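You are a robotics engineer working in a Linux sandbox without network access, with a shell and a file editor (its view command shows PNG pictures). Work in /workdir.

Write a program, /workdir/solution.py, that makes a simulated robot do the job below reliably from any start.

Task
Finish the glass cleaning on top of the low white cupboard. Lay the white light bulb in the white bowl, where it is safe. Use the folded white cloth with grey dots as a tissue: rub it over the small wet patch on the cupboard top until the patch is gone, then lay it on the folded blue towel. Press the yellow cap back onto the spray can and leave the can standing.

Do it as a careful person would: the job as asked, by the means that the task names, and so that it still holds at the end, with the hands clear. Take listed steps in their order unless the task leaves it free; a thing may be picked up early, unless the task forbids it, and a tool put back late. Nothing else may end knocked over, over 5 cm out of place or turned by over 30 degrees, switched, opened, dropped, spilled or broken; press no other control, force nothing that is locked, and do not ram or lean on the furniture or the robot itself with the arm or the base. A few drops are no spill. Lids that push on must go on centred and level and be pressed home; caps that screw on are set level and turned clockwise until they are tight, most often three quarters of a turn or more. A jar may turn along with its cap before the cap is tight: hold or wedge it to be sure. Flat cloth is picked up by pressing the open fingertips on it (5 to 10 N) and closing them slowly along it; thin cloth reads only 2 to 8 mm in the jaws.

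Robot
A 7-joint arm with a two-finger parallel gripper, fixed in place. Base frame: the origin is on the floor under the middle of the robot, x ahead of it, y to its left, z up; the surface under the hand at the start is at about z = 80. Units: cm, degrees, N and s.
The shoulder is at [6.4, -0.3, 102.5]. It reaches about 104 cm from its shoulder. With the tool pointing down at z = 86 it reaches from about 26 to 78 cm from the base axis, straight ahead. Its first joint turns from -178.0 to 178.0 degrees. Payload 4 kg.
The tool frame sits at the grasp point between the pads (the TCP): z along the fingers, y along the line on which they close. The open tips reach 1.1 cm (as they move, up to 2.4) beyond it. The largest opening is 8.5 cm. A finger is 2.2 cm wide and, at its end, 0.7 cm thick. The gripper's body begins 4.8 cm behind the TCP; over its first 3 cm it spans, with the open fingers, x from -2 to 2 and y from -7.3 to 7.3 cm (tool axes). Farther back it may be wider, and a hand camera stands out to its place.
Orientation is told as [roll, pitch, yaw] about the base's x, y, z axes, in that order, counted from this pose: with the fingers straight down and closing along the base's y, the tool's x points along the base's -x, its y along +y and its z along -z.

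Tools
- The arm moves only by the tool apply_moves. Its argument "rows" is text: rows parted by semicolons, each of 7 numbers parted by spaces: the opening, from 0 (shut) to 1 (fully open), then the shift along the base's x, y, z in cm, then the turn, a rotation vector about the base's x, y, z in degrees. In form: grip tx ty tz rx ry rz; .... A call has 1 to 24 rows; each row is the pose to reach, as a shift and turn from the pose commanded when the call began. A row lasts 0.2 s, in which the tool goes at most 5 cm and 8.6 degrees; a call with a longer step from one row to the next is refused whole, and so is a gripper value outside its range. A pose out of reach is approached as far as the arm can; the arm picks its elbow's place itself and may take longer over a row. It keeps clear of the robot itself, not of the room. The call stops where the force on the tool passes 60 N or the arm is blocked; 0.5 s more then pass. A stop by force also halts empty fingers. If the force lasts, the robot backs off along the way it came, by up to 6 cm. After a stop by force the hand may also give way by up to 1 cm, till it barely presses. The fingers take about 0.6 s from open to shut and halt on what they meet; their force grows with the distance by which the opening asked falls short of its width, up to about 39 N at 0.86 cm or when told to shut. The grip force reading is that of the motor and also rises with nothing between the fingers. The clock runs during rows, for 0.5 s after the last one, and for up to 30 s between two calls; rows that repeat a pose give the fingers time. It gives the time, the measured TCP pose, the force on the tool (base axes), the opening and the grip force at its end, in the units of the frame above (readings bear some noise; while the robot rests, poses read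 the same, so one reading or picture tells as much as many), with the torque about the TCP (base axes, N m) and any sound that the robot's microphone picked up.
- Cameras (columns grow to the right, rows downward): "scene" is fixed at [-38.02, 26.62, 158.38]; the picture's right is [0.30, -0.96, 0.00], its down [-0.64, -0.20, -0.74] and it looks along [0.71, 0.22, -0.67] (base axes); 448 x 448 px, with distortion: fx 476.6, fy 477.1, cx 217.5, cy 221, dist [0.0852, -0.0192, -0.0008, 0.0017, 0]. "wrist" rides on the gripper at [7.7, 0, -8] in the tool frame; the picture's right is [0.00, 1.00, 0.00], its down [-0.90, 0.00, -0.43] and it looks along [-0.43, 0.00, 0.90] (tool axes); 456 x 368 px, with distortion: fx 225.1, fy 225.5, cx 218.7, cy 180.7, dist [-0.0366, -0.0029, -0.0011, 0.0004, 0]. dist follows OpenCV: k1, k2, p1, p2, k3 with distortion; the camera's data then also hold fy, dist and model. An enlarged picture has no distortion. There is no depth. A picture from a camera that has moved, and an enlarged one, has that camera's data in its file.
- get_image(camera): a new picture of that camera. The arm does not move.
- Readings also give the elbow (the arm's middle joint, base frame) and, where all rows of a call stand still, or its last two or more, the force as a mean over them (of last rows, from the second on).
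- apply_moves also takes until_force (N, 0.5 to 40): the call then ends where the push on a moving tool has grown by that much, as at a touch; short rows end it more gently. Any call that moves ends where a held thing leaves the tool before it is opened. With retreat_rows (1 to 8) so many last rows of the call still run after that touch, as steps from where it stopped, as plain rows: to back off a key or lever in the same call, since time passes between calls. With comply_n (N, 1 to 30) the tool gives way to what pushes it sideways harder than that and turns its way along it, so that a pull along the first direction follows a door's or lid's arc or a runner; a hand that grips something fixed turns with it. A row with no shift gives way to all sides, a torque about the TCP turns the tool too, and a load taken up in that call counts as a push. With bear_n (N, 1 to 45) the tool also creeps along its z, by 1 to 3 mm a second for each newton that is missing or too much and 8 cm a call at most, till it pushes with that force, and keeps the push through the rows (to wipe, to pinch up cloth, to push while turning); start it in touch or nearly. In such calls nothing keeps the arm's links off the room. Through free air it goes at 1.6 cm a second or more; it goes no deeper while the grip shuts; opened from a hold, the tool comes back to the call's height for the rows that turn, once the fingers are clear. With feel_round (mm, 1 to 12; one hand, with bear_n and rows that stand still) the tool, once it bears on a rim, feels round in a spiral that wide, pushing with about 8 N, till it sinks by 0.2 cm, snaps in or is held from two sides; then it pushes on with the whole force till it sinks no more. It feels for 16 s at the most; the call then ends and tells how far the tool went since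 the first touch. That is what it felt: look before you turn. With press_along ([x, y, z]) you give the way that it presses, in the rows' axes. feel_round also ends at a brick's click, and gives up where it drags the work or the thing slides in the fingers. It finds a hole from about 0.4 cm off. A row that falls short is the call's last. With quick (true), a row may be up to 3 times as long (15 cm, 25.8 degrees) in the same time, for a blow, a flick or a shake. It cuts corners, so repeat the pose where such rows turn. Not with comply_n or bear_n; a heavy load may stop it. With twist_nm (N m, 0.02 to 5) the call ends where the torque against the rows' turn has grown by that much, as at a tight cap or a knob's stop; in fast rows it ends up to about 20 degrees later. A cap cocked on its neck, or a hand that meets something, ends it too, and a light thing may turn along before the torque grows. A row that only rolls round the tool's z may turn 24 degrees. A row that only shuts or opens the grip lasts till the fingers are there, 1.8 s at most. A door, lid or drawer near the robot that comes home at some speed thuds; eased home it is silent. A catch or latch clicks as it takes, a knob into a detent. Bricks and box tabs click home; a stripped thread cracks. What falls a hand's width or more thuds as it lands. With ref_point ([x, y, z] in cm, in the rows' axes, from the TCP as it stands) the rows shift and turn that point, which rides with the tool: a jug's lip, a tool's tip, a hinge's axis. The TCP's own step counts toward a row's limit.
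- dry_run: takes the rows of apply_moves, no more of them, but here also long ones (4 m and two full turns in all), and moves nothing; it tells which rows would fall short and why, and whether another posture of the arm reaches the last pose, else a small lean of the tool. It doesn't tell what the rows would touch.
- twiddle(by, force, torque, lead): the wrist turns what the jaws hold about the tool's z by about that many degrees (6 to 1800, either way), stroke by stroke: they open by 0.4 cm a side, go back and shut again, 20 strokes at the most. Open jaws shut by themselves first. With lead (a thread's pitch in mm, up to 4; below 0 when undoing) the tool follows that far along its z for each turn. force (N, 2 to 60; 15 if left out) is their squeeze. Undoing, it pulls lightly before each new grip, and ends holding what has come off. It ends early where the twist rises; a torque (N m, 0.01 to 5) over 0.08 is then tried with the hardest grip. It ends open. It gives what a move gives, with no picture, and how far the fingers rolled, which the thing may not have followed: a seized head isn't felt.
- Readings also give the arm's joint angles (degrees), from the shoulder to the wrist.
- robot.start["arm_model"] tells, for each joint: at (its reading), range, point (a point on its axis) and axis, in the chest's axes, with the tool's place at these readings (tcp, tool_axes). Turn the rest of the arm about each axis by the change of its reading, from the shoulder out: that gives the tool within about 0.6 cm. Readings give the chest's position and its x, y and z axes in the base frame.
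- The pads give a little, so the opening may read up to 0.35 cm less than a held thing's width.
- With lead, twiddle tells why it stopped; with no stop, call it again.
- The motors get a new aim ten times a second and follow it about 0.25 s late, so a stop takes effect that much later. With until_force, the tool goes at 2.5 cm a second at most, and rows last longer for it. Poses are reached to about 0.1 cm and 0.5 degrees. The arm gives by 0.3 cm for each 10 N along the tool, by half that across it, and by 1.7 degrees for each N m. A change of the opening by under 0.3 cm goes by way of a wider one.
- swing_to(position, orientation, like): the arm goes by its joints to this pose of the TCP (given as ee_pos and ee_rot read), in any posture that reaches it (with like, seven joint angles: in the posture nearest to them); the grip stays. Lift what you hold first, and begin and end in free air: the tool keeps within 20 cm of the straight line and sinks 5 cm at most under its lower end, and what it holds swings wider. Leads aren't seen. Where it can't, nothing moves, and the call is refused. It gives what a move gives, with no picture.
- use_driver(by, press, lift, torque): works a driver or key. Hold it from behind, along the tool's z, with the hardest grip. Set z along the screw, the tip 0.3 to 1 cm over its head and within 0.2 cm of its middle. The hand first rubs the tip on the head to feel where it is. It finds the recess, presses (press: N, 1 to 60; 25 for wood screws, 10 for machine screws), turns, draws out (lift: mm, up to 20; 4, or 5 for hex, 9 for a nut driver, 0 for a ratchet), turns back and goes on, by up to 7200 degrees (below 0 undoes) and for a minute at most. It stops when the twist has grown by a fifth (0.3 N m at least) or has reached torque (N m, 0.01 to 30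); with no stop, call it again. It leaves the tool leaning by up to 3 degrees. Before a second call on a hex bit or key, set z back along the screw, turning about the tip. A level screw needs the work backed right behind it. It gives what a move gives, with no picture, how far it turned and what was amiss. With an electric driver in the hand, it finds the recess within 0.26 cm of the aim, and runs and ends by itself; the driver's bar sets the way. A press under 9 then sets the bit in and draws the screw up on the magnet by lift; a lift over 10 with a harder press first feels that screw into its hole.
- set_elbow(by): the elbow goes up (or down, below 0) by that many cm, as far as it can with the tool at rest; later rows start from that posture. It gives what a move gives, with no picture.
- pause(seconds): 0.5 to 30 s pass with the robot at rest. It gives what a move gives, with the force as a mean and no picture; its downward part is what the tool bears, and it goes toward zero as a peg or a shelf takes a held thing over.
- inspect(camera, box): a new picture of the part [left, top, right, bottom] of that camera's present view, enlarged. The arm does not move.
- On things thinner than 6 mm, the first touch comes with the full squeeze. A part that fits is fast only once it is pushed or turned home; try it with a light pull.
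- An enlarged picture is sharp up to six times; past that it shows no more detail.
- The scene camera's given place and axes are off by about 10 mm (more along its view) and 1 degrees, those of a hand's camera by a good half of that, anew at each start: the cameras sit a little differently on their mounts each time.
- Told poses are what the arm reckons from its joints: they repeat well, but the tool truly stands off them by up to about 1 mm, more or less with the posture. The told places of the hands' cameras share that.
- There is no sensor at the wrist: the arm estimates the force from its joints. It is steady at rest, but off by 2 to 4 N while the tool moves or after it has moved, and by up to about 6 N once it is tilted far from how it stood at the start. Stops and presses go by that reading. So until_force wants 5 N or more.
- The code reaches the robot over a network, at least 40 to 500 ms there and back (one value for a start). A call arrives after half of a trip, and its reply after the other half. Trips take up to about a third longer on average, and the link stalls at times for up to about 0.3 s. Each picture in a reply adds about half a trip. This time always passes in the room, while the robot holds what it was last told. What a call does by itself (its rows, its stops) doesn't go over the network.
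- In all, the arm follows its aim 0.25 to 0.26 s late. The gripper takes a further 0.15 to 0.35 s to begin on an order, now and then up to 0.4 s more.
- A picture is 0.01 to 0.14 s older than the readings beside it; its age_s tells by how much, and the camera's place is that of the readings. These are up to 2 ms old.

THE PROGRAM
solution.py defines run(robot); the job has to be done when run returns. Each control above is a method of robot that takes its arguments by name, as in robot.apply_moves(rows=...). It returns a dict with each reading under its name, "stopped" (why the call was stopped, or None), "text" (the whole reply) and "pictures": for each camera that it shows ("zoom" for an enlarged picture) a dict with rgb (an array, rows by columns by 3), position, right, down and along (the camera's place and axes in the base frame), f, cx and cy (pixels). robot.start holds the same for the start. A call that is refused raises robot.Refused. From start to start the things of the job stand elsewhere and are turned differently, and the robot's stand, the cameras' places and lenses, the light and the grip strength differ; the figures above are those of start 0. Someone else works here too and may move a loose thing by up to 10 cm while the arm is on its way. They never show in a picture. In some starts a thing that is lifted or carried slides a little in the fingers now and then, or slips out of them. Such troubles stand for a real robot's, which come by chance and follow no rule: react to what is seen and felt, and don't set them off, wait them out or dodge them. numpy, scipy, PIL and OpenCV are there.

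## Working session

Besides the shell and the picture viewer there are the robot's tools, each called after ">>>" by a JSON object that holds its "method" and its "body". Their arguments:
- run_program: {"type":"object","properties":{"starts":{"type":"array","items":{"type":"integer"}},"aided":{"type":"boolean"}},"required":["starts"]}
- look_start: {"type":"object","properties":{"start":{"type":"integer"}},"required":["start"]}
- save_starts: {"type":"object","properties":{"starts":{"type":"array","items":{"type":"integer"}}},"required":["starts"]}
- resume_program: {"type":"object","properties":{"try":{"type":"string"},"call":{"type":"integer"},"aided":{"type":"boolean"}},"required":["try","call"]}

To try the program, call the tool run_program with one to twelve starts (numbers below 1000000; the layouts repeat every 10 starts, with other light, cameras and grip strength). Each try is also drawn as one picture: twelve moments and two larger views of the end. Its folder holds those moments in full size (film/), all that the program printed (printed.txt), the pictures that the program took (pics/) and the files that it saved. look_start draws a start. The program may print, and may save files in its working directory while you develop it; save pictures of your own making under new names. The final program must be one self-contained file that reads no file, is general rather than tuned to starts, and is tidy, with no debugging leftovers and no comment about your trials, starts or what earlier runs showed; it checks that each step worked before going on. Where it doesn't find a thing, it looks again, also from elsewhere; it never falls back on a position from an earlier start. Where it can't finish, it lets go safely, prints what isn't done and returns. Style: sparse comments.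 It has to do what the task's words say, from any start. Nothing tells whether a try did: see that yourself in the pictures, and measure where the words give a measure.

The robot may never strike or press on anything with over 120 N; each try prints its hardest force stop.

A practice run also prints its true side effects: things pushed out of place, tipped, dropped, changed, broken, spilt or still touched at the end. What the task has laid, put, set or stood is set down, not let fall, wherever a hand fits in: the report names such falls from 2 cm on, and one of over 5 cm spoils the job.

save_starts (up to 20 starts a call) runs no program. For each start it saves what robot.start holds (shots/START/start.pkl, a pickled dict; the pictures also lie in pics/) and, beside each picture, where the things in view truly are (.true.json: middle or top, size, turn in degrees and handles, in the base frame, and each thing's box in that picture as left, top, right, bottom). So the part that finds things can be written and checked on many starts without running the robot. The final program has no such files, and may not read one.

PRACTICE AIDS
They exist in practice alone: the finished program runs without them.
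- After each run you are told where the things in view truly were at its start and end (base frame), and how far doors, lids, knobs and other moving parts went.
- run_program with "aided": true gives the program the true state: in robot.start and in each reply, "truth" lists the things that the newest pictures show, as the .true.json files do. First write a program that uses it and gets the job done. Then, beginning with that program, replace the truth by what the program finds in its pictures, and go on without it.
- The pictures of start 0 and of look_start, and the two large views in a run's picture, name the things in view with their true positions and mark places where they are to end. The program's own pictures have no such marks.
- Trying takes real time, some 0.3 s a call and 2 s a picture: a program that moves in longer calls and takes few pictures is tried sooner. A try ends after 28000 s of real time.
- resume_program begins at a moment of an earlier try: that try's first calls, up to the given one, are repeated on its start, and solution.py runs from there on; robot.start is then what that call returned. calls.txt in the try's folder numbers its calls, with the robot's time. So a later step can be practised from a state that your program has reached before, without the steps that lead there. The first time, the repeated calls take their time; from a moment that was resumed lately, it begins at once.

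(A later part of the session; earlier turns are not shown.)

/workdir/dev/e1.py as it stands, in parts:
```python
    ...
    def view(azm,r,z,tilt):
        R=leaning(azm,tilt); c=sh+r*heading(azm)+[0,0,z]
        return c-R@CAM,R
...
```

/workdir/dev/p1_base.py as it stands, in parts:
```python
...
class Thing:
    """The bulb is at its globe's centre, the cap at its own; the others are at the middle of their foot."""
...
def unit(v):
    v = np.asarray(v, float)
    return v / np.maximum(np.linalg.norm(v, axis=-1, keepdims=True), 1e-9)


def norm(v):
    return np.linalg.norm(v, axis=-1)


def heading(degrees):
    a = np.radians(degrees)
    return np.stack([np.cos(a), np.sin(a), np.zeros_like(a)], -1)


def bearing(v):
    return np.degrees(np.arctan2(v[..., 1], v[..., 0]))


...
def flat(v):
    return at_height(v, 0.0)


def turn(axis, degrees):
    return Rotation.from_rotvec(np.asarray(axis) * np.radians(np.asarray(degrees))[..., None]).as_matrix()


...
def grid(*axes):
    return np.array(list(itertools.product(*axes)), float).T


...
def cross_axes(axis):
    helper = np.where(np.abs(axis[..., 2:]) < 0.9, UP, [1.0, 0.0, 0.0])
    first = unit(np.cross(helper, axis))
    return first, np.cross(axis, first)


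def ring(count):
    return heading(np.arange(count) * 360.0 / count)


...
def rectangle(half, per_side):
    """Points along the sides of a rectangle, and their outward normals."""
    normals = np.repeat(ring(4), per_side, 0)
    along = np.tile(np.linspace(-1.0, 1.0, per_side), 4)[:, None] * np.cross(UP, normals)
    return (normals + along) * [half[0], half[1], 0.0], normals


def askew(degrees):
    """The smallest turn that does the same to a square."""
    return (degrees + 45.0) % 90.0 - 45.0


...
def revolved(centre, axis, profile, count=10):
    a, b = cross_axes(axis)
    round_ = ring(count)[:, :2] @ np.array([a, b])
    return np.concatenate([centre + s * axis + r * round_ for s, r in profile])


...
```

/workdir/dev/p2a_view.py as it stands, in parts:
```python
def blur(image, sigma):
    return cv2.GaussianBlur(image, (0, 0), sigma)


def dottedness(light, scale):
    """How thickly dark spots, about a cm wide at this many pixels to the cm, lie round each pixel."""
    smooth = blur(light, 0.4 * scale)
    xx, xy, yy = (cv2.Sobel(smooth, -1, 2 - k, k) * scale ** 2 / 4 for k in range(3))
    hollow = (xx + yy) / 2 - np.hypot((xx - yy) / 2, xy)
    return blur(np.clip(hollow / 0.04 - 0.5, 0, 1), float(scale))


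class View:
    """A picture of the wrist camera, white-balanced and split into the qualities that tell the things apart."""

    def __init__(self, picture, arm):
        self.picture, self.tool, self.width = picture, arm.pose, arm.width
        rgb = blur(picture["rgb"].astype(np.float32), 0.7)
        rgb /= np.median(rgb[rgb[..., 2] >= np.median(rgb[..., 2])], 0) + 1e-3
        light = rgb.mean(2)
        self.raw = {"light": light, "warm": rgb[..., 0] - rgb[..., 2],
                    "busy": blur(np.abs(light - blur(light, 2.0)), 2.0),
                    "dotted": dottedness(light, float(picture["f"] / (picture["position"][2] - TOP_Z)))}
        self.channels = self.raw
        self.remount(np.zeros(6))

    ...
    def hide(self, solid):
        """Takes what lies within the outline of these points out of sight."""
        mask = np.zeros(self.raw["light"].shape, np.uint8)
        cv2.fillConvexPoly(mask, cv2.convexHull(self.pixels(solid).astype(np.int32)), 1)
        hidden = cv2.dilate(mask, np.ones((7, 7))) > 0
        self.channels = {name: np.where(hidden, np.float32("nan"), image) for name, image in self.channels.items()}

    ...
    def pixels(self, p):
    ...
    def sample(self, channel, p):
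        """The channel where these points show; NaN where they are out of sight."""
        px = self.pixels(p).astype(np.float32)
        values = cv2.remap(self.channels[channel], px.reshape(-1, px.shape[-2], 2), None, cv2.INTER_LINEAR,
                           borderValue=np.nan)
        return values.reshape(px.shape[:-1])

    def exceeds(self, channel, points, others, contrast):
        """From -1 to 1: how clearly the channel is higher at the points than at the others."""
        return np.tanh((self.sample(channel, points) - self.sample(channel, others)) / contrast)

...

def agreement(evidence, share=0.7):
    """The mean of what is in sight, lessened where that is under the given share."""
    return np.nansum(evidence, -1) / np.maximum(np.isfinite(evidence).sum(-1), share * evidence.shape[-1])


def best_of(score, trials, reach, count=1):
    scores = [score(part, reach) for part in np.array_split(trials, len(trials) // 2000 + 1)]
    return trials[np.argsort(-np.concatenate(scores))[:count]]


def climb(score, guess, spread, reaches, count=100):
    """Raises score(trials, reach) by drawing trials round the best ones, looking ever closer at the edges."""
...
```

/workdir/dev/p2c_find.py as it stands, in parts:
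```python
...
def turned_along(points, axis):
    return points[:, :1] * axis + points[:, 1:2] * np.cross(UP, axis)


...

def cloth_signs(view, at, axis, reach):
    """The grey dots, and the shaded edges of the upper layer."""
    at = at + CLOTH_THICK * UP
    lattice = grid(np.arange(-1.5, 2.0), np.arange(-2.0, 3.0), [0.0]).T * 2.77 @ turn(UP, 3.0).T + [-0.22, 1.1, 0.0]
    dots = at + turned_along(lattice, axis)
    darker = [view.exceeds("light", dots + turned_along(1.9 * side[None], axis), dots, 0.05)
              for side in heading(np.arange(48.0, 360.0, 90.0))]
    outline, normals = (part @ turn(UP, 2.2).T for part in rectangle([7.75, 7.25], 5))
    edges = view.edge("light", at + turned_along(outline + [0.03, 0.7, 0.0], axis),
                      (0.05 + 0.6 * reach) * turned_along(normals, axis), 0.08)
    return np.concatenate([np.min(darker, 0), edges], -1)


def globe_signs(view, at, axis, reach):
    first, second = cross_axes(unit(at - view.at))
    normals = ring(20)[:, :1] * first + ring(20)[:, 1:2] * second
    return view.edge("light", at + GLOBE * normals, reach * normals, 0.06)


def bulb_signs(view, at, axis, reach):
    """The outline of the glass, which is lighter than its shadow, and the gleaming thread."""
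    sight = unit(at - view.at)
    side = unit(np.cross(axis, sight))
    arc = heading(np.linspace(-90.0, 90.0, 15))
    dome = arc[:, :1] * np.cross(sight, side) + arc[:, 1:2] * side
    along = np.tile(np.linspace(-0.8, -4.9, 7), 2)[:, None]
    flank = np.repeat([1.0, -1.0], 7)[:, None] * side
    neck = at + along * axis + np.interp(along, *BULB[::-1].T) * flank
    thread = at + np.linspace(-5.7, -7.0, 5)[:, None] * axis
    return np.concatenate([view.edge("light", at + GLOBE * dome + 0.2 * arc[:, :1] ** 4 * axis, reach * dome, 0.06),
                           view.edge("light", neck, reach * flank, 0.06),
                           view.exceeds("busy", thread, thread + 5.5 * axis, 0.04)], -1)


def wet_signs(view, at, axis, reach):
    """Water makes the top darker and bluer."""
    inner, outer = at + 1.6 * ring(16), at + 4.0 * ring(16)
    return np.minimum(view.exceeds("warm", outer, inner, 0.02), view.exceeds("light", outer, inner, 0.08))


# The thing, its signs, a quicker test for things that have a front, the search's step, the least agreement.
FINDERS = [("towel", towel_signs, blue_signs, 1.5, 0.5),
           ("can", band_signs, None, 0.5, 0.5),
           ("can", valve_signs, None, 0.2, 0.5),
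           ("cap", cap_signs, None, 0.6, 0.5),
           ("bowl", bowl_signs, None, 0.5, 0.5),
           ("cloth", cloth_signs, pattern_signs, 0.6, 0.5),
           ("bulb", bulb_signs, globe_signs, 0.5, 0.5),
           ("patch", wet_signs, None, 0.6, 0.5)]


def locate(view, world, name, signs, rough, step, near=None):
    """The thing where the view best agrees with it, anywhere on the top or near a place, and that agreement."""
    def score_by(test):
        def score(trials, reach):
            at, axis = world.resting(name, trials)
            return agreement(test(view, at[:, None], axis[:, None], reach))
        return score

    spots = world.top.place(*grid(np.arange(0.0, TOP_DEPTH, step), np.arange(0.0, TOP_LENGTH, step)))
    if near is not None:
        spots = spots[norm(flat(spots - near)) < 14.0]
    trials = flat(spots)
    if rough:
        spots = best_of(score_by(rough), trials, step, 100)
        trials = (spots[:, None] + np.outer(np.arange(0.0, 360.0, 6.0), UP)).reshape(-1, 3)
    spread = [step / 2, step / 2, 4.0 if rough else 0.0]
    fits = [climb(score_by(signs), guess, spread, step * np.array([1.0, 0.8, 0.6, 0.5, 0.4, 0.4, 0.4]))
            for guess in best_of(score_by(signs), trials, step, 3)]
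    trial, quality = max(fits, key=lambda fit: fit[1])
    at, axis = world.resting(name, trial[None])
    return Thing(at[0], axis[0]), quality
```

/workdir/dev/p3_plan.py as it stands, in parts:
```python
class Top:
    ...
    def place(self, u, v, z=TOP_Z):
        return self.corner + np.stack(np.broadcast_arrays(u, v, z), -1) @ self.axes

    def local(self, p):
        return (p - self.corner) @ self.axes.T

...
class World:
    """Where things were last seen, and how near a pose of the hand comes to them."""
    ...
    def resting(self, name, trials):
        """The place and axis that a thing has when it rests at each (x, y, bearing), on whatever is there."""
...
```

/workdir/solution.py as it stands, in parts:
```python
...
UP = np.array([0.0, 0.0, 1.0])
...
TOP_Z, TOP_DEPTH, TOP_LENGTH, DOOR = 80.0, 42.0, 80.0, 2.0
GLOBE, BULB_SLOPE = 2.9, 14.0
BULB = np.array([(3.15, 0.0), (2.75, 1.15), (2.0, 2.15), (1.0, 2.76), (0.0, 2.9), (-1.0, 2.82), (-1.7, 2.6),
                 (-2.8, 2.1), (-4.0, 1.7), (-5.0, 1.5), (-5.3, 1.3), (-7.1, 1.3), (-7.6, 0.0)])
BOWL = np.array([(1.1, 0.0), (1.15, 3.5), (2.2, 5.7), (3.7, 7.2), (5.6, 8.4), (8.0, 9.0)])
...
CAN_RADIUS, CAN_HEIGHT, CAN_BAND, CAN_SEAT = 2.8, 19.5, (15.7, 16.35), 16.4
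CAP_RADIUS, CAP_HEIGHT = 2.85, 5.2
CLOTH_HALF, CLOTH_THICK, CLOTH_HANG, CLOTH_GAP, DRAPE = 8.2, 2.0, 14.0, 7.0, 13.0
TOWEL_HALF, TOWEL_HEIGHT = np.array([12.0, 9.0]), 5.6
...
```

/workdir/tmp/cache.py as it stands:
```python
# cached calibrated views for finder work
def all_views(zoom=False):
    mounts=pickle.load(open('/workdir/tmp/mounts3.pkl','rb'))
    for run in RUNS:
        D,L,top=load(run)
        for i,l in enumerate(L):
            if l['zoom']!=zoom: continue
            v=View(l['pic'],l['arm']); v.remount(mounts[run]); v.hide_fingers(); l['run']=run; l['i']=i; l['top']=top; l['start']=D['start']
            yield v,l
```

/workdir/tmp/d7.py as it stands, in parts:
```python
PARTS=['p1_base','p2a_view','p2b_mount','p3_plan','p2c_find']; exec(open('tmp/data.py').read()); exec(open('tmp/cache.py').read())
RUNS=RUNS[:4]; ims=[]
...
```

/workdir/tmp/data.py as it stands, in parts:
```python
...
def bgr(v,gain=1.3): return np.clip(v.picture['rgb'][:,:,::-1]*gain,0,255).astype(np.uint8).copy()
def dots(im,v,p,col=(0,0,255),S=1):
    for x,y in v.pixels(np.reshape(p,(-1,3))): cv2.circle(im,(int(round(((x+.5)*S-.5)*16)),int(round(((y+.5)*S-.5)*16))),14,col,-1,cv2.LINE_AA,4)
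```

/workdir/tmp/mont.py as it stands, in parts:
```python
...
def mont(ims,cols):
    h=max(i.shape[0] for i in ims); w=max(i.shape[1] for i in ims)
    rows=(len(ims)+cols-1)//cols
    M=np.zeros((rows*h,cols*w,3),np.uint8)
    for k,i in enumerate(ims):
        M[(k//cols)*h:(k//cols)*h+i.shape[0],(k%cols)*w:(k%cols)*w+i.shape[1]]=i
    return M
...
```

View /workdir/tmp/a.png

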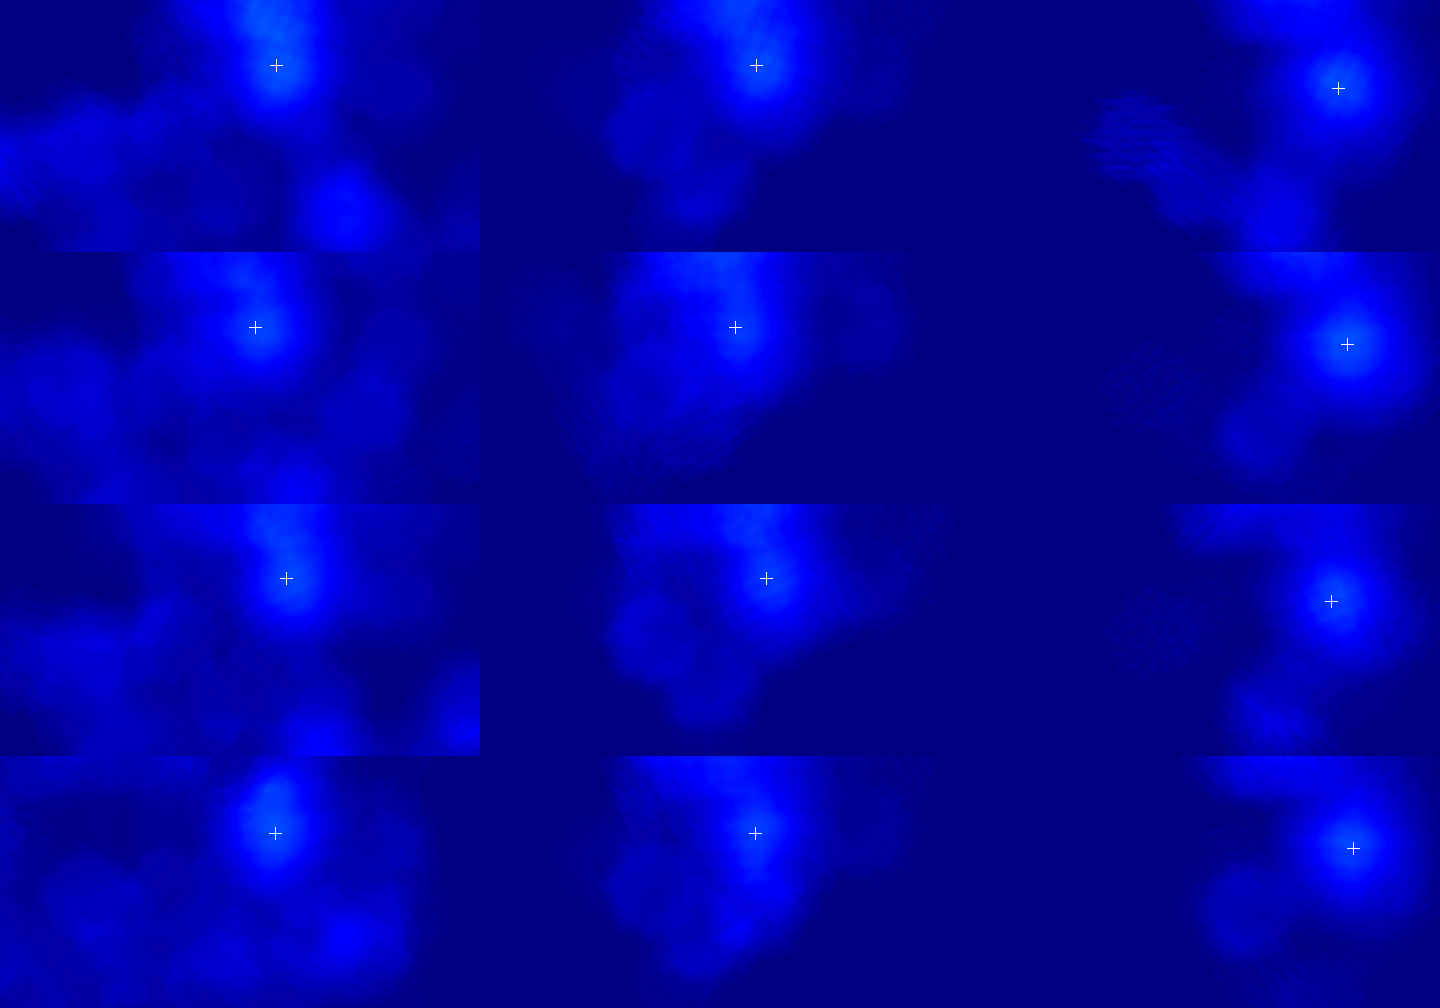

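```bash
cd /workdir && python3 - <<'E'
s=open('/workdir/dev/p2a_view.py').read()
s=s.replace('''    """How thickly dark spots, about a cm wide at this many pixels to the cm, lie round each pixel."""''','''    """How thickly grey spots on white, a cm wide at this many pixels to the cm, lie round each pixel."""''')
s=s.replace('''    return blur(np.clip(hollow / 0.04 - 0.5, 0, 1), float(scale))''','''    return blur(np.clip(hollow / 0.04 - 0.5, 0, 1) * (ndimage.minimum_filter(light, int(3 * scale)) > 0.4), scale)''')
open('/workdir/dev/p2a_view.py','w').write(s)
s=open('/workdir/dev/p2c_find.py').read()
s=s.replace("best_of(score_by(rough), trials, step, 100)","best_of(score_by(rough), trials, step, 160)")
a=s.index('# The thing, its signs'); b=s.index('def locate')
s=s[:a]+'''# The thing, its signs, a quicker test for things that have a front, the search's step, the least agreement.
FINDERS = [("cap", cap_signs, None, 0.6, 0.6),
           ("can", band_signs, None, 0.5, 0.5),
           ("can", valve_signs, None, 0.2, 0.72),
           ("towel", towel_signs, blue_signs, 1.5, 0.6),
           ("bowl", bowl_signs, None, 0.5, 0.36),
           ("cloth", cloth_signs, pattern_signs, 0.6, 0.5),
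           ("bulb", bulb_signs, globe_signs, 0.5, 0.7),
           ("patch", wet_signs, None, 0.6, 0.7)]


def hull(name, thing):
    """Points round a thing, within whose outline it hides what is behind it."""
    if name in ("towel", "cloth"):
        half, height = (TOWEL_HALF - 0.5, 4.5) if name == "towel" else ([7.6, 7.6], CLOTH_THICK)
        foot = thing.at + turned_along(rectangle(half, 3)[0], thing.axis)
        return np.concatenate([foot, foot + height * UP])
    profile = {"cap": [(-2.6, CAP_RADIUS), (2.6, CAP_RADIUS)], "bulb": BULB, "bowl": BOWL,
               "can": [(0.0, CAN_RADIUS), (CAN_SEAT, CAN_RADIUS), (CAN_HEIGHT, 1.0)]}[name]
    return revolved(thing.at, thing.axis if name in ("cap", "bulb") else UP, profile, 16)


'''+s[b:]
open('/workdir/dev/p2c_find.py','w').write(s)
E
cat > tmp/d6.py <<'E'
PARTS=['p1_base','p2a_view','p2b_mount','p3_plan','p2c_find']; exec(open('tmp/data.py').read()); exec(open('tmp/cache.py').read())
want=sys.argv[1:]; res=[]; T={}; ims=[]
ORDER=['cap','can','towel','cloth','bulb','bowl']
for v0,l in all_views():
    if l['w']<8 and l['tag']=='towel': continue
    W=World(l['start']); W.top=l['top']; W.things.update(l['things']); l['things']['patch']=Thing(W.top.place(15,66))
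    for name,signs,rough,step,least in FINDERS:
        if signs.__name__[:-6] not in want: continue
        if signs is valve_signs and l['tag'] not in('can','cap','survey'): continue
        v=copy.copy(v0)
        for n,t in l['things'].items():
            if n==name or n=='patch': continue
            held=norm(t.at-l['pos'])<5
            if held or name=='patch' or (n,name) in {('cap','can'),('cap','bulb'),('can','bulb'),('cloth','bulb'),('towel','bulb'),('can','bowl'),('cap','bowl')}: v.hide(hull(n,t))
        t=time.time(); th,q=locate(v,W,name,signs,rough,step); T.setdefault(signs.__name__,[]).append(time.time()-t)
        tr=l['things'].get(name)
        if tr is None: continue
        d=flat(th.at-tr.at)
        res.append(dict(s=signs.__name__,run=l['run'],i=l['i'],tag=l['tag'],w=l['w'],q=q,d=d,dy=(bearing(th.axis)-bearing(tr.axis)+180)%360-180,loc=W.top.local(th.at),held=norm(tr.at-l['pos'])<5,v=v0,th=th,name=name))
for s in T:
    R=[r for r in res if r['s']==s]; tol=2.5 if s=='wet_signs' else 1.5
    good=[r for r in R if norm(r['d'])<tol and not r['held']]; bad=[r for r in R if norm(r['d'])>=tol and not r['held']]
    print('==',s,'t %.2f'%np.mean(T[s]),'good',len(good),'bad',len(bad))
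    for tag in sorted({r['tag'] for r in R}):
        g=[r for r in good if r['tag']==tag]; b=[r for r in bad if r['tag']==tag]
        e=np.array([norm(r['d']) for r in g]); dy=np.array([abs(r['dy']) if s[:4]!='towe' else abs(askew(r['dy'])) for r in g])
        print('  %-7s'%tag,'good',len(g),np.percentile([r['q'] for r in g],[0,10,50]) if g else '','err',np.percentile(e,[50,100]) if g else '','yaw',np.percentile(dy,[50,100]) if g and s[:4] in('bulb','clot','towe') else '','| bad',len(b),np.sort([r['q'] for r in b])[::-1][:4])
    print('  worst',[(r['run'][-2:],r['i'],'%.2f'%r['q'],'%.1f'%norm(r['d'])) for r in sorted(bad,key=lambda r:-r['q'])[:6]])
    own=[r for r in R if r['tag']==r['name'] and not r['held']]
    for r in sorted(bad,key=lambda r:-r['q'])[:4]+sorted(own,key=lambda r:r['q']-norm(r['d']).clip(0,2)*.2)[:4]:
        im=bgr(r['v']); dots(im,r['v'],hull(r['name'],r['th']) if r['name']!='patch' else r['th'].at+2*ring(12)); cv2.putText(im,'%s:%d %s q%.2f d%.1f'%(r['run'][-2:],r['i'],s[:5],r['q'],norm(r['d'])),(5,16),0,.5,(0,0,255)); ims.append(im)
cv2.imwrite('tmp/e_%s.png'%want[0],mont(ims,4))
E
(python3 tmp/d6.py towel band wet bowl > tmp/o1.txt 2>&1 &) ; timeout 570 python3 tmp/d6.py cloth bulb; sleep 20; cat tmp/o1.txt
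```

```text
== cloth_signs t 0.18 good 152 bad 144
  bowl    good 0  err  yaw  | bad 11 [0.27 0.24 0.19 0.19]
  bulb    good 1 [0.28 0.28 0.28] err [0.15 0.15] yaw [0.03 0.03] | bad 34 [0.25 0.23 0.21 0.19]
  can     good 0  err  yaw  | bad 12 [0.22 0.22 0.2  0.19]
  cap     good 0  err  yaw  | bad 48 [0.22 0.19 0.19 0.18]
  cloth   good 97 [0.5  0.52 0.63] err [0.32 0.91] yaw [  1.17 179.83] | bad 21 [0.77 0.72 0.71 0.7 ]
  first   good 10 [0.56 0.6  0.77] err [0.32 0.6 ] yaw [  0.77 179.74] | bad 2 [0.74 0.55]
  patch   good 13 [0.44 0.5  0.69] err [0.39 0.68] yaw [  0.82 179.27] | bad 11 [0.72 0.72 0.64 0.59]
  survey  good 22 [0.52 0.6  0.71] err [0.24 1.5 ] yaw [  0.54 179.81] | bad 2 [0.64 0.54]
  towel   good 9 [0.35 0.37 0.51] err [0.52 1.15] yaw [ 1.34 90.63] | bad 3 [0.57 0.49 0.27]
  worst [('46', 15, '0.77', '2.9'), ('43', 0, '0.74', '2.6'), ('30', 14, '0.72', '2.1'), ('40', 17, '0.72', '2.3'), ('44', 16, '0.72', '3.0'), ('40', 22, '0.71', '1.9')]
== bulb_signs t 0.12 good 70 bad 215
  bowl    good 0  err  yaw  | bad 0 []
  bulb    good 30 [0.44 0.7  0.88] err [0.17 1.04] yaw [  2.   147.39] | bad 5 [0.65 0.62 0.62 0.61]
  can     good 4 [0.84 0.85 0.91] err [0.35 0.83] yaw [ 4.03 11.93] | bad 8 [0.87 0.81 0.64 0.56]
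  cap     good 10 [0.61 0.65 0.87] err [0.37 1.5 ] yaw [13.18 65.31] | bad 38 [0.9  0.89 0.88 0.87]
  cloth   good 2 [0.84 0.84 0.85] err [0.84 1.19] yaw [1.68 1.71] | bad 116 [0.83 0.83 0.81 0.79]
  first   good 11 [0.8  0.81 0.95] err [0.27 1.45] yaw [  2.02 167.83] | bad 1 [0.9]
  patch   good 2 [0.81 0.82 0.82] err [1.13 1.27] yaw [4.62 8.47] | bad 22 [0.79 0.79 0.72 0.72]
  survey  good 11 [0.7  0.85 0.88] err [0.26 0.4 ] yaw [ 2.89 40.92] | bad 13 [0.86 0.81 0.77 0.74]
  towel   good 0  err  yaw  | bad 12 [0.6  0.6  0.58 0.58]
  worst [('43', 0, '0.90', '1.8'), ('47', 26, '0.90', '7.7'), ('40', 25, '0.89', '10.5'), ('43', 24, '0.88', '8.2'), ('47', 24, '0.87', '7.8'), ('43', 30, '0.87', '7.8')]
```

View /workdir/tmp/e_cloth.png

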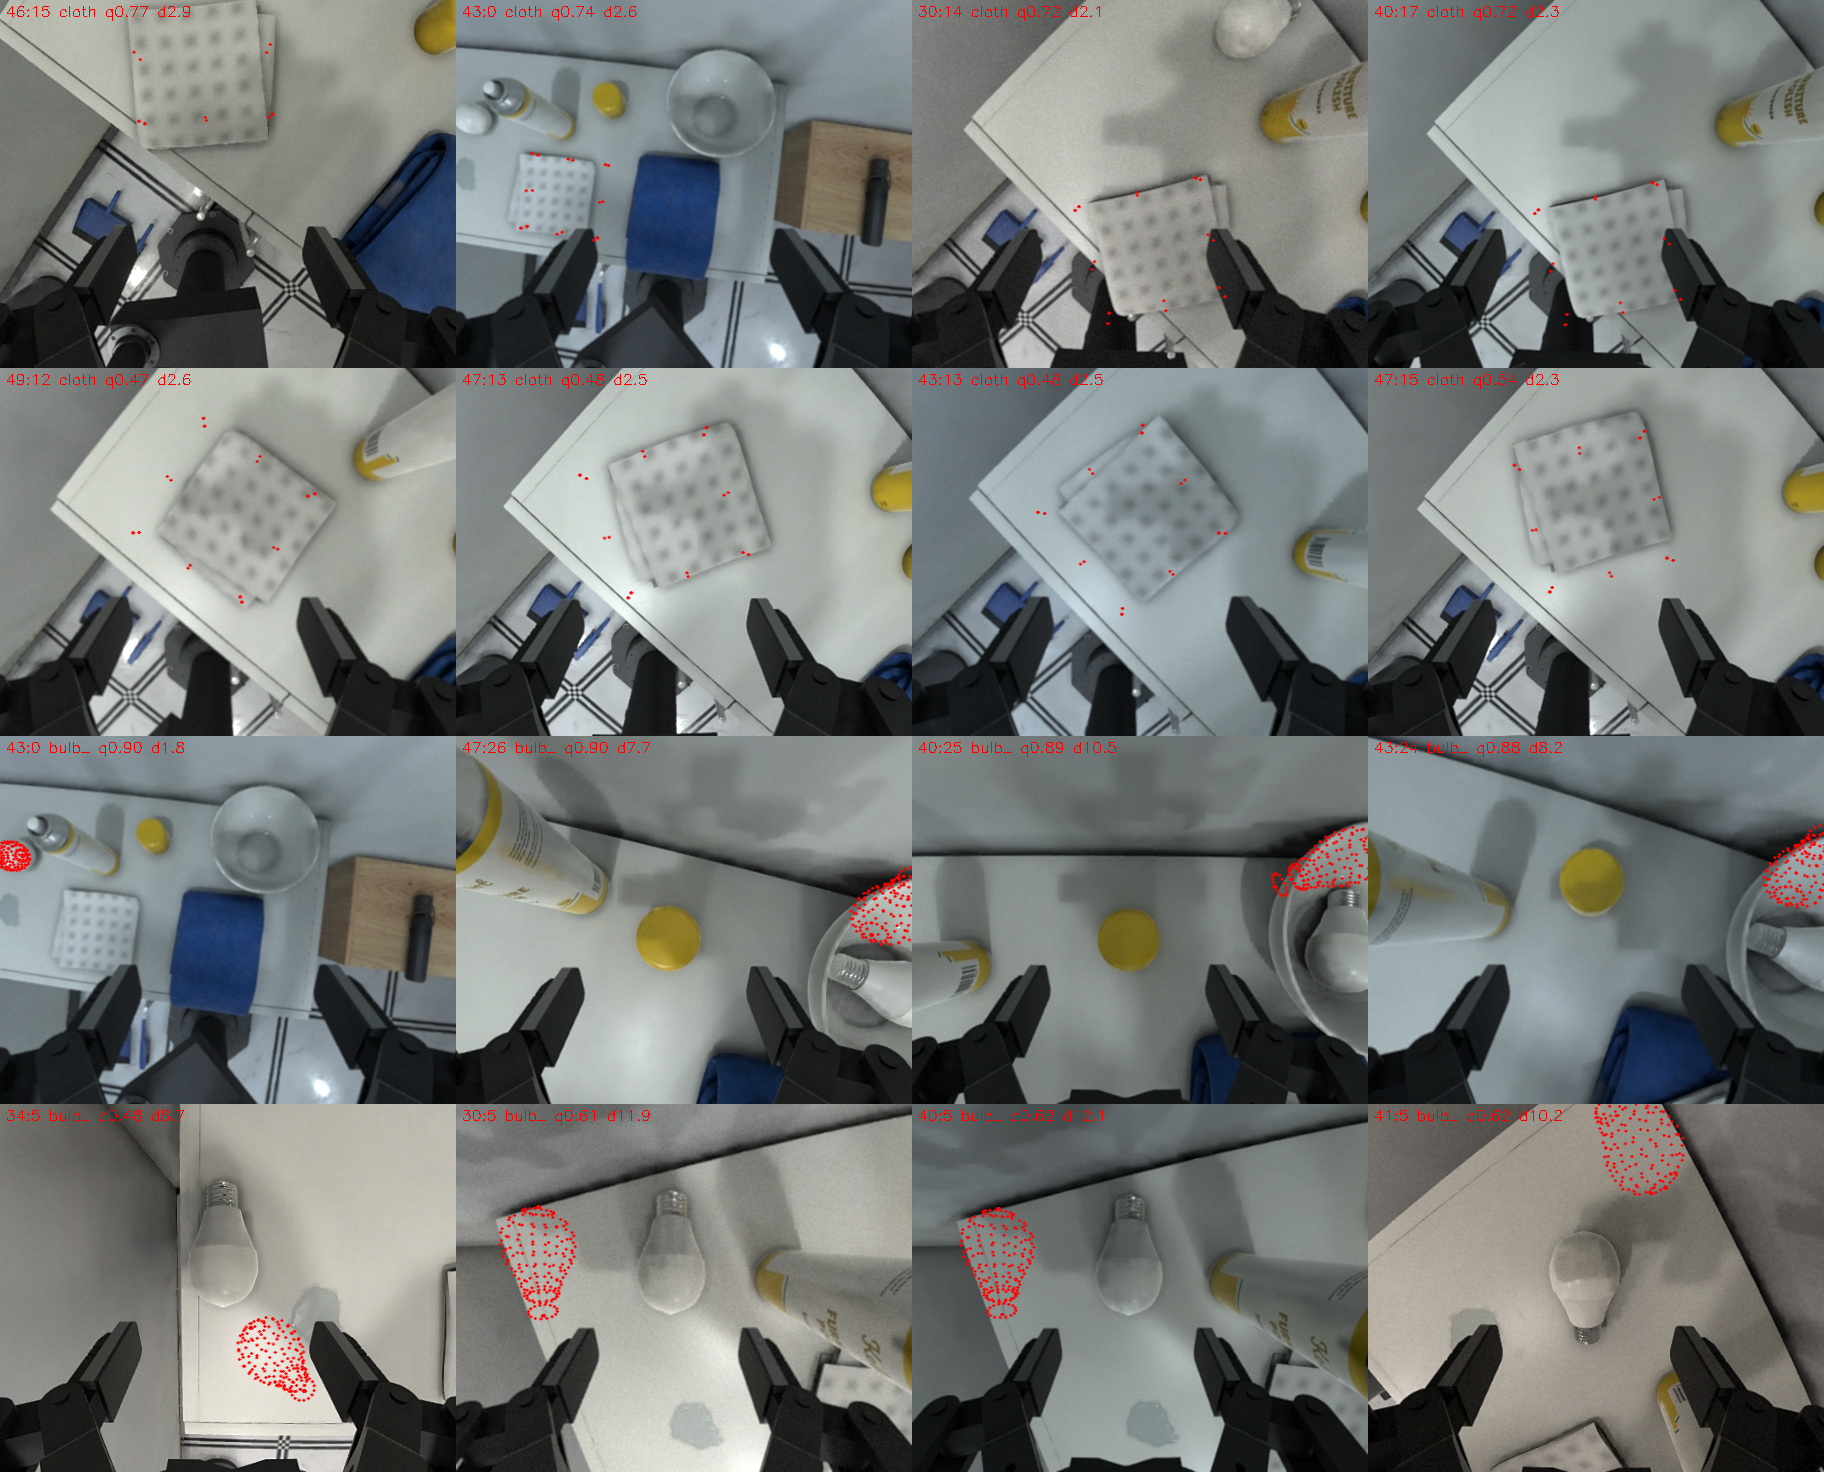

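```bash
cd /workdir && cat tmp/o1.txt; python3 - <<'E'
s=open('/workdir/dev/p2a_view.py').read()
s=s.replace('''class View:''','''def grain(light, scale):
    """The direction of the edges round each pixel, as a complex number of twice its angle and up to unit size."""
    slope = (cv2.Sobel(light, -1, 1, 0) + 1j * cv2.Sobel(light, -1, 0, 1)) / 8
    doubled = slope ** 2 / (np.abs(slope) ** 2 + (FLOOR + 2.0 * np.median(np.abs(slope))) ** 2)
    return blur(doubled.real, GS * scale), blur(doubled.imag, GS * scale)


FLOOR, GS = 0.005, 0.15


class View:''')
s=s.replace('''        light = rgb.mean(2)
''','''        light, scale = rgb.mean(2), float(picture["f"] / (picture["position"][2] - TOP_Z))
        real, imaginary = grain(light, scale)
''')
s=s.replace('''dottedness(light, float(picture["f"] / (picture["position"][2] - TOP_Z)))}''','''dottedness(light, scale), "grain": real, "slant": imaginary}''')
s=s.replace('''

def agreement''','''
    def outline(self, points, normals):
        """From -1 to 1: how clearly an edge or a line of any shade runs through the points, across their normals."""
        across = unit(self.pixels(points + 0.2 * normals) - self.pixels(points))
        x, y = across[..., 0], across[..., 1]
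        return self.sample("grain", points) * (x * x - y * y) + self.sample("slant", points) * 2 * x * y


def agreement''')
open('/workdir/dev/p2a_view.py','w').write(s)
s=open('/workdir/dev/p2c_find.py').read()
a=s.index('def cloth_signs'); b=s.index('def wet_signs')
s=s[:a]+'''def cloth_signs(view, at, axis, reach):
    """The grey dots, and the edges of the upper layer."""
    at, axis = at + CLOTH_THICK * UP, axis @ turn(UP, 2.7).T
    lattice = 2.77 * grid(np.arange(-2.5, 3.0), np.arange(-2.0, 3.0), [0.0]).T + [-0.15, 1.1, 0.0]
    dots, inward = at + turned_along(lattice, axis), -np.sign(lattice[:, :1]) * axis
    darker = [view.exceeds("light", dots + 1.38 * side, dots, 0.05)
              for side in (inward, np.cross(UP, axis), np.cross(axis, UP))]
    outline, normals = rectangle([7.7, 7.2], 7)
    edges = view.outline(at + turned_along(outline + [0.05, 0.7, 0.0], axis), turned_along(normals, axis))
    return np.concatenate([np.min(darker, 0), edges], -1)


def globe_signs(view, at, axis, reach):
    first, second = cross_axes(unit(at - view.at))
    normals = ring(20)[:, :1] * first + ring(20)[:, 1:2] * second
    return view.outline(at + GLOBE * normals, normals)


def bulb_signs(view, at, axis, reach):
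    """The outline of the glass and the gleaming thread."""
    sight = unit(at - view.at)
    side = unit(np.cross(axis, sight))
    arc = heading(np.linspace(-90.0, 90.0, 15))
    dome = arc[:, :1] * np.cross(sight, side) + arc[:, 1:2] * side
    along = np.tile(np.linspace(-0.8, -6.4, 9), 2)[:, None]
    flank = np.repeat([1.0, -1.0], 9)[:, None] * side
    neck = at + along * axis + np.interp(along, *BULB[::-1].T) * flank
    thread = at + np.linspace(-5.7, -7.0, 5)[:, None] * axis
    return np.concatenate([view.outline(at + GLOBE * dome + 0.2 * arc[:, :1] ** 4 * axis, dome),
                           view.outline(neck, flank - 0.25 * axis),
                           view.exceeds("busy", thread, thread + 5.5 * axis, 0.05)], -1)


'''+s[b:]
a=s.index('    spread = [step'); b=s.index('    at, axis = world.resting(name, trial[None])')
s=s[:a]+'''    score, spread = score_by(signs), np.array([step, step, 6.0 if rough else 0.0]) / 2
    jitter = spread * np.random.default_rng(0).uniform(-1, 1, (12, 3))
    trials = (best_of(score, trials, step, 100)[:, None] + jitter).reshape(-1, 3)
    trial, quality = climb(score, best_of(score, trials, 0.7 * step)[0], spread, step * np.linspace(0.7, 0.3, 7))
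'''+s[b:]
open('/workdir/dev/p2c_find.py','w').write(s)
E
(python3 tmp/d6.py cloth > tmp/o2.txt 2>&1 &) ; timeout 570 python3 tmp/d6.py bulb; sleep 45; cat tmp/o2.txt
```

```text
== band_signs t 0.07 good 194 bad 102
  bowl    good 1 [0.23 0.23 0.23] err [0.9 0.9] yaw  | bad 10 [0.48 0.33 0.32 0.32]
  bulb    good 16 [0.13 0.18 0.55] err [0.13 0.57] yaw  | bad 19 [0.35 0.32 0.27 0.24]
  can     good 11 [0.21 0.22 0.26] err [0.06 0.25] yaw  | bad 1 [0.23]
  cap     good 31 [0.19 0.58 0.67] err [0.12 0.54] yaw  | bad 17 [0.17 0.09 0.08 0.07]
  cloth   good 75 [0.32 0.47 0.67] err [0.2  0.72] yaw  | bad 43 [0.49 0.44 0.36 0.36]
  first   good 12 [0.67 0.68 0.82] err [0.16 0.39] yaw  | bad 0 []
  patch   good 24 [0.63 0.63 0.67] err [0.14 0.53] yaw  | bad 0 []
  survey  good 24 [0.56 0.64 0.69] err [0.19 0.85] yaw  | bad 0 []
  towel   good 0  err  yaw  | bad 12 [0.41 0.4  0.4  0.39]
  worst [('47', 11, '0.49', '46.9'), ('40', 7, '0.48', '39.1'), ('41', 11, '0.44', '47.9'), ('41', 19, '0.41', '27.1'), ('43', 19, '0.40', '24.7'), ('30', 15, '0.40', '31.0')]
== towel_signs t 0.09 good 70 bad 226
  bowl    good 2 [0.42 0.44 0.51] err [0.68 0.85] yaw [14.17 16.72] | bad 9 [0.35 0.31 0.27 0.2 ]
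  bulb    good 0  err  yaw  | bad 35 [0.39 0.37 0.37 0.35]
  can     good 1 [0.07 0.07 0.07] err [1.21 1.21] yaw [26.37 26.37] | bad 11 [0.11 0.1  0.09 0.09]
  cap     good 0  err  yaw  | bad 48 [0.36 0.33 0.32 0.31]
  cloth   good 27 [0.24 0.28 0.33] err [0.94 1.49] yaw [3.43 5.64] | bad 91 [0.45 0.42 0.37 0.37]
  first   good 12 [0.5  0.52 0.71] err [0.62 1.25] yaw [1.04 5.63] | bad 0 []
  patch   good 0  err  yaw  | bad 24 [0.21 0.21 0.2  0.2 ]
  survey  good 16 [0.43 0.44 0.84] err [0.73 1.37] yaw [0.61 6.8 ] | bad 8 [0.55 0.46 0.44 0.42]
  towel   good 12 [0.81 0.81 0.82] err [0.86 1.17] yaw [0.77 2.27] | bad 0 []
  worst [('42', 1, '0.55', '2.0'), ('47', 1, '0.46', '1.6'), ('34', 11, '0.45', '1.7'), ('30', 1, '0.44', '1.6'), ('40', 1, '0.42', '1.5'), ('47', 23, '0.42', '17.1')]
== bowl_signs t 0.21 good 100 bad 196
  bowl    good 11 [0.33 0.36 0.39] err [0.25 0.38] yaw  | bad 0 []
  bulb    good 11 [0.49 0.51 0.57] err [0.21 0.3 ] yaw  | bad 24 [0.26 0.26 0.22 0.22]
  can     good 11 [0.14 0.22 0.31] err [0.47 0.82] yaw  | bad 1 [0.16]
  cap     good 29 [0.14 0.16 0.32] err [0.41 1.13] yaw  | bad 19 [0.17 0.16 0.16 0.15]
  cloth   good 2 [0.25 0.25 0.27] err [0.33 0.41] yaw  | bad 116 [0.27 0.26 0.25 0.25]
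  first   good 12 [0.48 0.5  0.6 ] err [0.45 0.63] yaw  | bad 0 []
  patch   good 0  err  yaw  | bad 24 [0.23 0.22 0.21 0.2 ]
  survey  good 24 [0.27 0.3  0.58] err [0.31 0.64] yaw  | bad 0 []
  towel   good 0  err  yaw  | bad 12 [0.23 0.21 0.21 0.21]
  worst [('42', 16, '0.27', '46.9'), ('41', 5, '0.26', '50.9'), ('40', 3, '0.26', '49.3'), ('40', 15, '0.26', '52.2'), ('30', 9, '0.25', '44.3'), ('48', 23, '0.25', '24.1')]
== wet_signs t 0.04 good 86 bad 210
  bowl    good 0  err  yaw  | bad 11 [0.56 0.51 0.48 0.44]
  bulb    good 18 [0.4  0.47 0.83] err [0.89 1.24] yaw  | bad 17 [0.56 0.55 0.46 0.43]
  can     good 0  err  yaw  | bad 12 [0.39 0.35 0.32 0.28]
  cap     good 0  err  yaw  | bad 48 [0.41 0.36 0.33 0.3 ]
  cloth   good 19 [0.21 0.54 0.97] err [0.92 2.4 ] yaw  | bad 99 [0.44 0.44 0.42 0.38]
  first   good 12 [0.97 0.97 0.97] err [0.47 0.86] yaw  | bad 0 []
  patch   good 13 [0.19 0.91 0.93] err [0.64 1.35] yaw  | bad 11 [0.29 0.27 0.24 0.24]
  survey  good 24 [0.42 0.63 0.96] err [0.61 1.72] yaw  | bad 0 []
  towel   good 0  err  yaw  | bad 12 [0.49 0.46 0.46 0.44]
  worst [('34', 7, '0.56', '67.8'), ('48', 8, '0.56', '68.2'), ('42', 8, '0.55', '68.4'), ('44', 7, '0.51', '67.9'), ('41', 19, '0.49', '66.9'), ('49', 7, '0.48', '48.2')]
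Still running in the background as job /tmp/bash_jobs.1000/a8ae878003ac (pid 3962).
```

View /workdir/tmp/e_bulb.png

```text
The path /workdir/tmp/e_bulb.png does not exist. Please provide a valid path.
```

```bash
cd /workdir && sleep 30; cat /tmp/bash_jobs.1000/a8ae878003ac/stdout | tail -30; cat /tmp/bash_jobs.1000/a8ae878003ac/stderr | tail; cat tmp/o2.txt; ps aux --sort=-%cpu | head -5; free -m; uptime
```

```text
  can     good 11 [0.14 0.22 0.31] err [0.47 0.82] yaw  | bad 1 [0.16]
  cap     good 29 [0.14 0.16 0.32] err [0.41 1.13] yaw  | bad 19 [0.17 0.16 0.16 0.15]
  cloth   good 2 [0.25 0.25 0.27] err [0.33 0.41] yaw  | bad 116 [0.27 0.26 0.25 0.25]
  first   good 12 [0.48 0.5  0.6 ] err [0.45 0.63] yaw  | bad 0 []
  patch   good 0  err  yaw  | bad 24 [0.23 0.22 0.21 0.2 ]
  survey  good 24 [0.27 0.3  0.58] err [0.31 0.64] yaw  | bad 0 []
  towel   good 0  err  yaw  | bad 12 [0.23 0.21 0.21 0.21]
  worst [('42', 16, '0.27', '46.9'), ('41', 5, '0.26', '50.9'), ('40', 3, '0.26', '49.3'), ('40', 15, '0.26', '52.2'), ('30', 9, '0.25', '44.3'), ('48', 23, '0.25', '24.1')]
== wet_signs t 0.04 good 86 bad 210
  bowl    good 0  err  yaw  | bad 11 [0.56 0.51 0.48 0.44]
  bulb    good 18 [0.4  0.47 0.83] err [0.89 1.24] yaw  | bad 17 [0.56 0.55 0.46 0.43]
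  can     good 0  err  yaw  | bad 12 [0.39 0.35 0.32 0.28]
  cap     good 0  err  yaw  | bad 48 [0.41 0.36 0.33 0.3 ]
  cloth   good 19 [0.21 0.54 0.97] err [0.92 2.4 ] yaw  | bad 99 [0.44 0.44 0.42 0.38]
  first   good 12 [0.97 0.97 0.97] err [0.47 0.86] yaw  | bad 0 []
  patch   good 13 [0.19 0.91 0.93] err [0.64 1.35] yaw  | bad 11 [0.29 0.27 0.24 0.24]
  survey  good 24 [0.42 0.63 0.96] err [0.61 1.72] yaw  | bad 0 []
  towel   good 0  err  yaw  | bad 12 [0.49 0.46 0.46 0.44]
  worst [('34', 7, '0.56', '67.8'), ('48', 8, '0.56', '68.2'), ('42', 8, '0.55', '68.4'), ('44', 7, '0.51', '67.9'), ('41', 19, '0.49', '66.9'), ('49', 7, '0.48', '48.2')]
== cloth_signs t 0.22 good 164 bad 132
  bowl    good 0  err  yaw  | bad 11 [0.29 0.13 0.09 0.08]
  bulb    good 1 [0.26 0.26 0.26] err [0.7 0.7] yaw [175.69 175.69] | bad 34 [0.15 0.1  0.1  0.09]
  can     good 0  err  yaw  | bad 12 [0.12 0.11 0.11 0.09]
  cap     good 0  err  yaw  | bad 48 [0.12 0.11 0.1  0.1 ]
  cloth   good 111 [0.52 0.56 0.66] err [0.17 0.68] yaw [  0.81 179.98] | bad 7 [0.65 0.63 0.63 0.63]
  first   good 8 [0.59 0.61 0.69] err [0.23 0.59] yaw [ 0.76 91.9 ] | bad 4 [0.72 0.69 0.63 0.59]
  patch   good 18 [0.44 0.5  0.65] err [0.47 1.2 ] yaw [ 0.83 91.86] | bad 6 [0.66 0.45 0.38 0.36]
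  survey  good 20 [0.55 0.57 0.7 ] err [0.29 0.82] yaw [  0.71 178.26] | bad 4 [0.67 0.65 0.6  0.58]
  towel   good 6 [0.44 0.45 0.48] err [0.6  0.86] yaw [  0.58 179.78] | bad 6 [0.53 0.5  0.5  0.47]
  worst [('43', 0, '0.72', '2.0'), ('34', 0, '0.69', '2.1'), ('43', 1, '0.67', '2.0'), ('41', 18, '0.66', '2.3'), ('41', 1, '0.65', '2.2'), ('43', 16, '0.65', '2.0')]
== cloth_signs t 0.22 good 164 bad 132
  bowl    good 0  err  yaw  | bad 11 [0.29 0.13 0.09 0.08]
  bulb    good 1 [0.26 0.26 0.26] err [0.7 0.7] yaw [175.69 175.69] | bad 34 [0.15 0.1  0.1  0.09]
  can     good 0  err  yaw  | bad 12 [0.12 0.11 0.11 0.09]
  cap     good 0  err  yaw  | bad 48 [0.12 0.11 0.1  0.1 ]
  cloth   good 111 [0.52 0.56 0.66] err [0.17 0.68] yaw [  0.81 179.98] | bad 7 [0.65 0.63 0.63 0.63]
  first   good 8 [0.59 0.61 0.69] err [0.23 0.59] yaw [ 0.76 91.9 ] | bad 4 [0.72 0.69 0.63 0.59]
  patch   good 18 [0.44 0.5  0.65] err [0.47 1.2 ] yaw [ 0.83 91.86] | bad 6 [0.66 0.45 0.38 0.36]
  survey  good 20 [0.55 0.57 0.7 ] err [0.29 0.82] yaw [  0.71 178.26] | bad 4 [0.67 0.65 0.6  0.58]
  towel   good 6 [0.44 0.45 0.48] err [0.6  0.86] yaw [  0.58 179.78] | bad 6 [0.53 0.5  0.5  0.47]
  worst [('43', 0, '0.72', '2.0'), ('34', 0, '0.69', '2.1'), ('43', 1, '0.67', '2.0'), ('41', 18, '0.66', '2.3'), ('41', 1, '0.65', '2.2'), ('43', 16, '0.65', '2.0')]
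USER       PID %CPU %MEM    VSZ   RSS TTY      STAT START   TIME COMMAND
root        51  2.3  0.0      0     0 ?        S    09:44   7:57 [kswapd0]
root         1  0.2  0.3  65712 13148 ?        S<Ll 09:44   0:48 /process_api --firecracker-init --addr 0.0.0.0:2024 --max-ws-buffer-size 32768 --block-local-connections --log-vsock-port 5002 --control-vsock-port 5001 --listen-vsock-port 2024 --tcp-readiness-only --auth-required
root      3901  0.1  0.0      0     0 ?        I    15:01   0:01 [kworker/0:2-mm_percpu_wq]
               total        used        free      shared  buff/cache   available
Mem:            3984         354        3642          13         206        3630
Swap:              0           0           0
 15:16:16 up  5:31,  0 users,  load average: 0.51, 2.29, 1.73
```

```bash
cd /workdir && python3 - <<'E'
s=open('/workdir/tmp/d6.py').read()
s=s.replace("        res.append(dict(","        vs=copy.copy(v0); vs.raw=vs.channels=None; qt=climb(lambda t,r:agreement(signs(v,*[x[:,None] for x in W.resting(name,t)],r)),[*tr.at[:2],bearing(tr.axis)],[.2,.2,2],step*np.linspace(.5,.3,5))[1]\n        res.append(dict(qt=qt,").replace("v=v0,th","v=vs,th")
s=s.replace("""'%.2f'%r['q'],'%.1f'%norm(r['d']))""","""'%.2f/%.2f'%(r['q'],r['qt']),'%.1f'%norm(r['d']))""")
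open('/workdir/tmp/d6.py','w').write(s)
s=open('/workdir/dev/p2c_find.py').read()
s=s.replace('''    """The grey dots, and the edges of the upper layer."""''','''    """The grey dots, the edges of the upper layer and the lower one, which stands out on one side."""''')
s=s.replace('''    edges = view.outline(at + turned_along(outline + [0.05, 0.7, 0.0], axis), turned_along(normals, axis))
''','''    outline = np.vstack([outline + [0.05, 0.7, 0.0], np.linspace([-2.0, -7.3, -1.0], [5.5, -8.4, -1.0], 7)])
    edges = view.outline(at + turned_along(outline, axis), turned_along(np.vstack([normals, normals[-7:]]), axis))
''')
open('/workdir/dev/p2c_find.py','w').write(s)
E
export OMP_NUM_THREADS=1 OPENBLAS_NUM_THREADS=1; (timeout 400 python3 tmp/d6.py cloth > tmp/o2.txt 2>&1 &) ; time timeout 400 python3 tmp/d6.py bulb; sleep 40; cat tmp/o2.txt
```

```text
== bulb_signs t 0.23 good 61 bad 224
  bowl    good 0  err  yaw  | bad 0 []
  bulb    good 28 [0.41 0.43 0.54] err [0.17 0.92] yaw [ 1.75 10.9 ] | bad 7 [0.6  0.54 0.53 0.53]
  can     good 4 [0.52 0.54 0.62] err [0.39 0.7 ] yaw [ 5.39 11.52] | bad 8 [0.67 0.67 0.64 0.61]
  cap     good 9 [0.53 0.56 0.6 ] err [0.32 1.28] yaw [ 2.93 10.8 ] | bad 39 [0.67 0.63 0.63 0.62]
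  cloth   good 0  err  yaw  | bad 118 [0.67 0.66 0.66 0.63]
  first   good 12 [0.59 0.59 0.69] err [0.32 1.45] yaw [ 4.26 14.35] | bad 0 []
  patch   good 0  err  yaw  | bad 24 [0.63 0.58 0.58 0.58]
  survey  good 8 [0.6  0.62 0.69] err [0.24 0.34] yaw [1.43 3.55] | bad 16 [0.65 0.62 0.59 0.59]
  towel   good 0  err  yaw  | bad 12 [0.53 0.52 0.48 0.45]
  worst [('49', 33, '0.67/0.32', '5.3'), ('43', 30, '0.67/0.66', '8.2'), ('40', 19, '0.67/0.00', '49.3'), ('48', 30, '0.67/0.65', '6.3'), ('47', 20, '0.66/0.00', '52.0'), ('34', 16, '0.66/0.00', '36.7')]
== cloth_signs t 0.32 good 178 bad 118
  bowl    good 0  err  yaw  | bad 11 [0.26 0.2  0.13 0.09]
  bulb    good 1 [0.23 0.23 0.23] err [0.7 0.7] yaw [175.69 175.69] | bad 34 [0.14 0.14 0.12 0.1 ]
  can     good 0  err  yaw  | bad 12 [0.15 0.13 0.11 0.1 ]
  cap     good 0  err  yaw  | bad 48 [0.13 0.12 0.11 0.09]
  cloth   good 115 [0.52 0.55 0.65] err [0.19 0.56] yaw [  0.77 179.79] | bad 3 [0.66 0.65 0.58]
  first   good 12 [0.57 0.59 0.67] err [0.22 0.45] yaw [ 0.66 91.96] | bad 0 []
  patch   good 19 [0.44 0.51 0.61] err [0.43 1.2 ] yaw [ 1.08 92.51] | bad 5 [0.46 0.41 0.34 0.33]
  survey  good 22 [0.56 0.58 0.69] err [0.23 0.61] yaw [0.47 1.62] | bad 2 [0.59 0.55]
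  towel   good 9 [0.35 0.42 0.49] err [0.64 0.7 ] yaw [1.84 2.86] | bad 3 [0.53 0.51 0.37]
  worst [('48', 15, '0.66/0.66', '2.1'), ('45', 15, '0.65/0.63', '2.3'), ('48', 2, '0.59/0.56', '3.1'), ('49', 16, '0.58/0.57', '2.5'), ('49', 2, '0.55/0.55', '3.2'), ('47', 19, '0.53/0.39', '2.1')]
real	1m29.895s
user	1m26.918s
sys	0m0.600s
```

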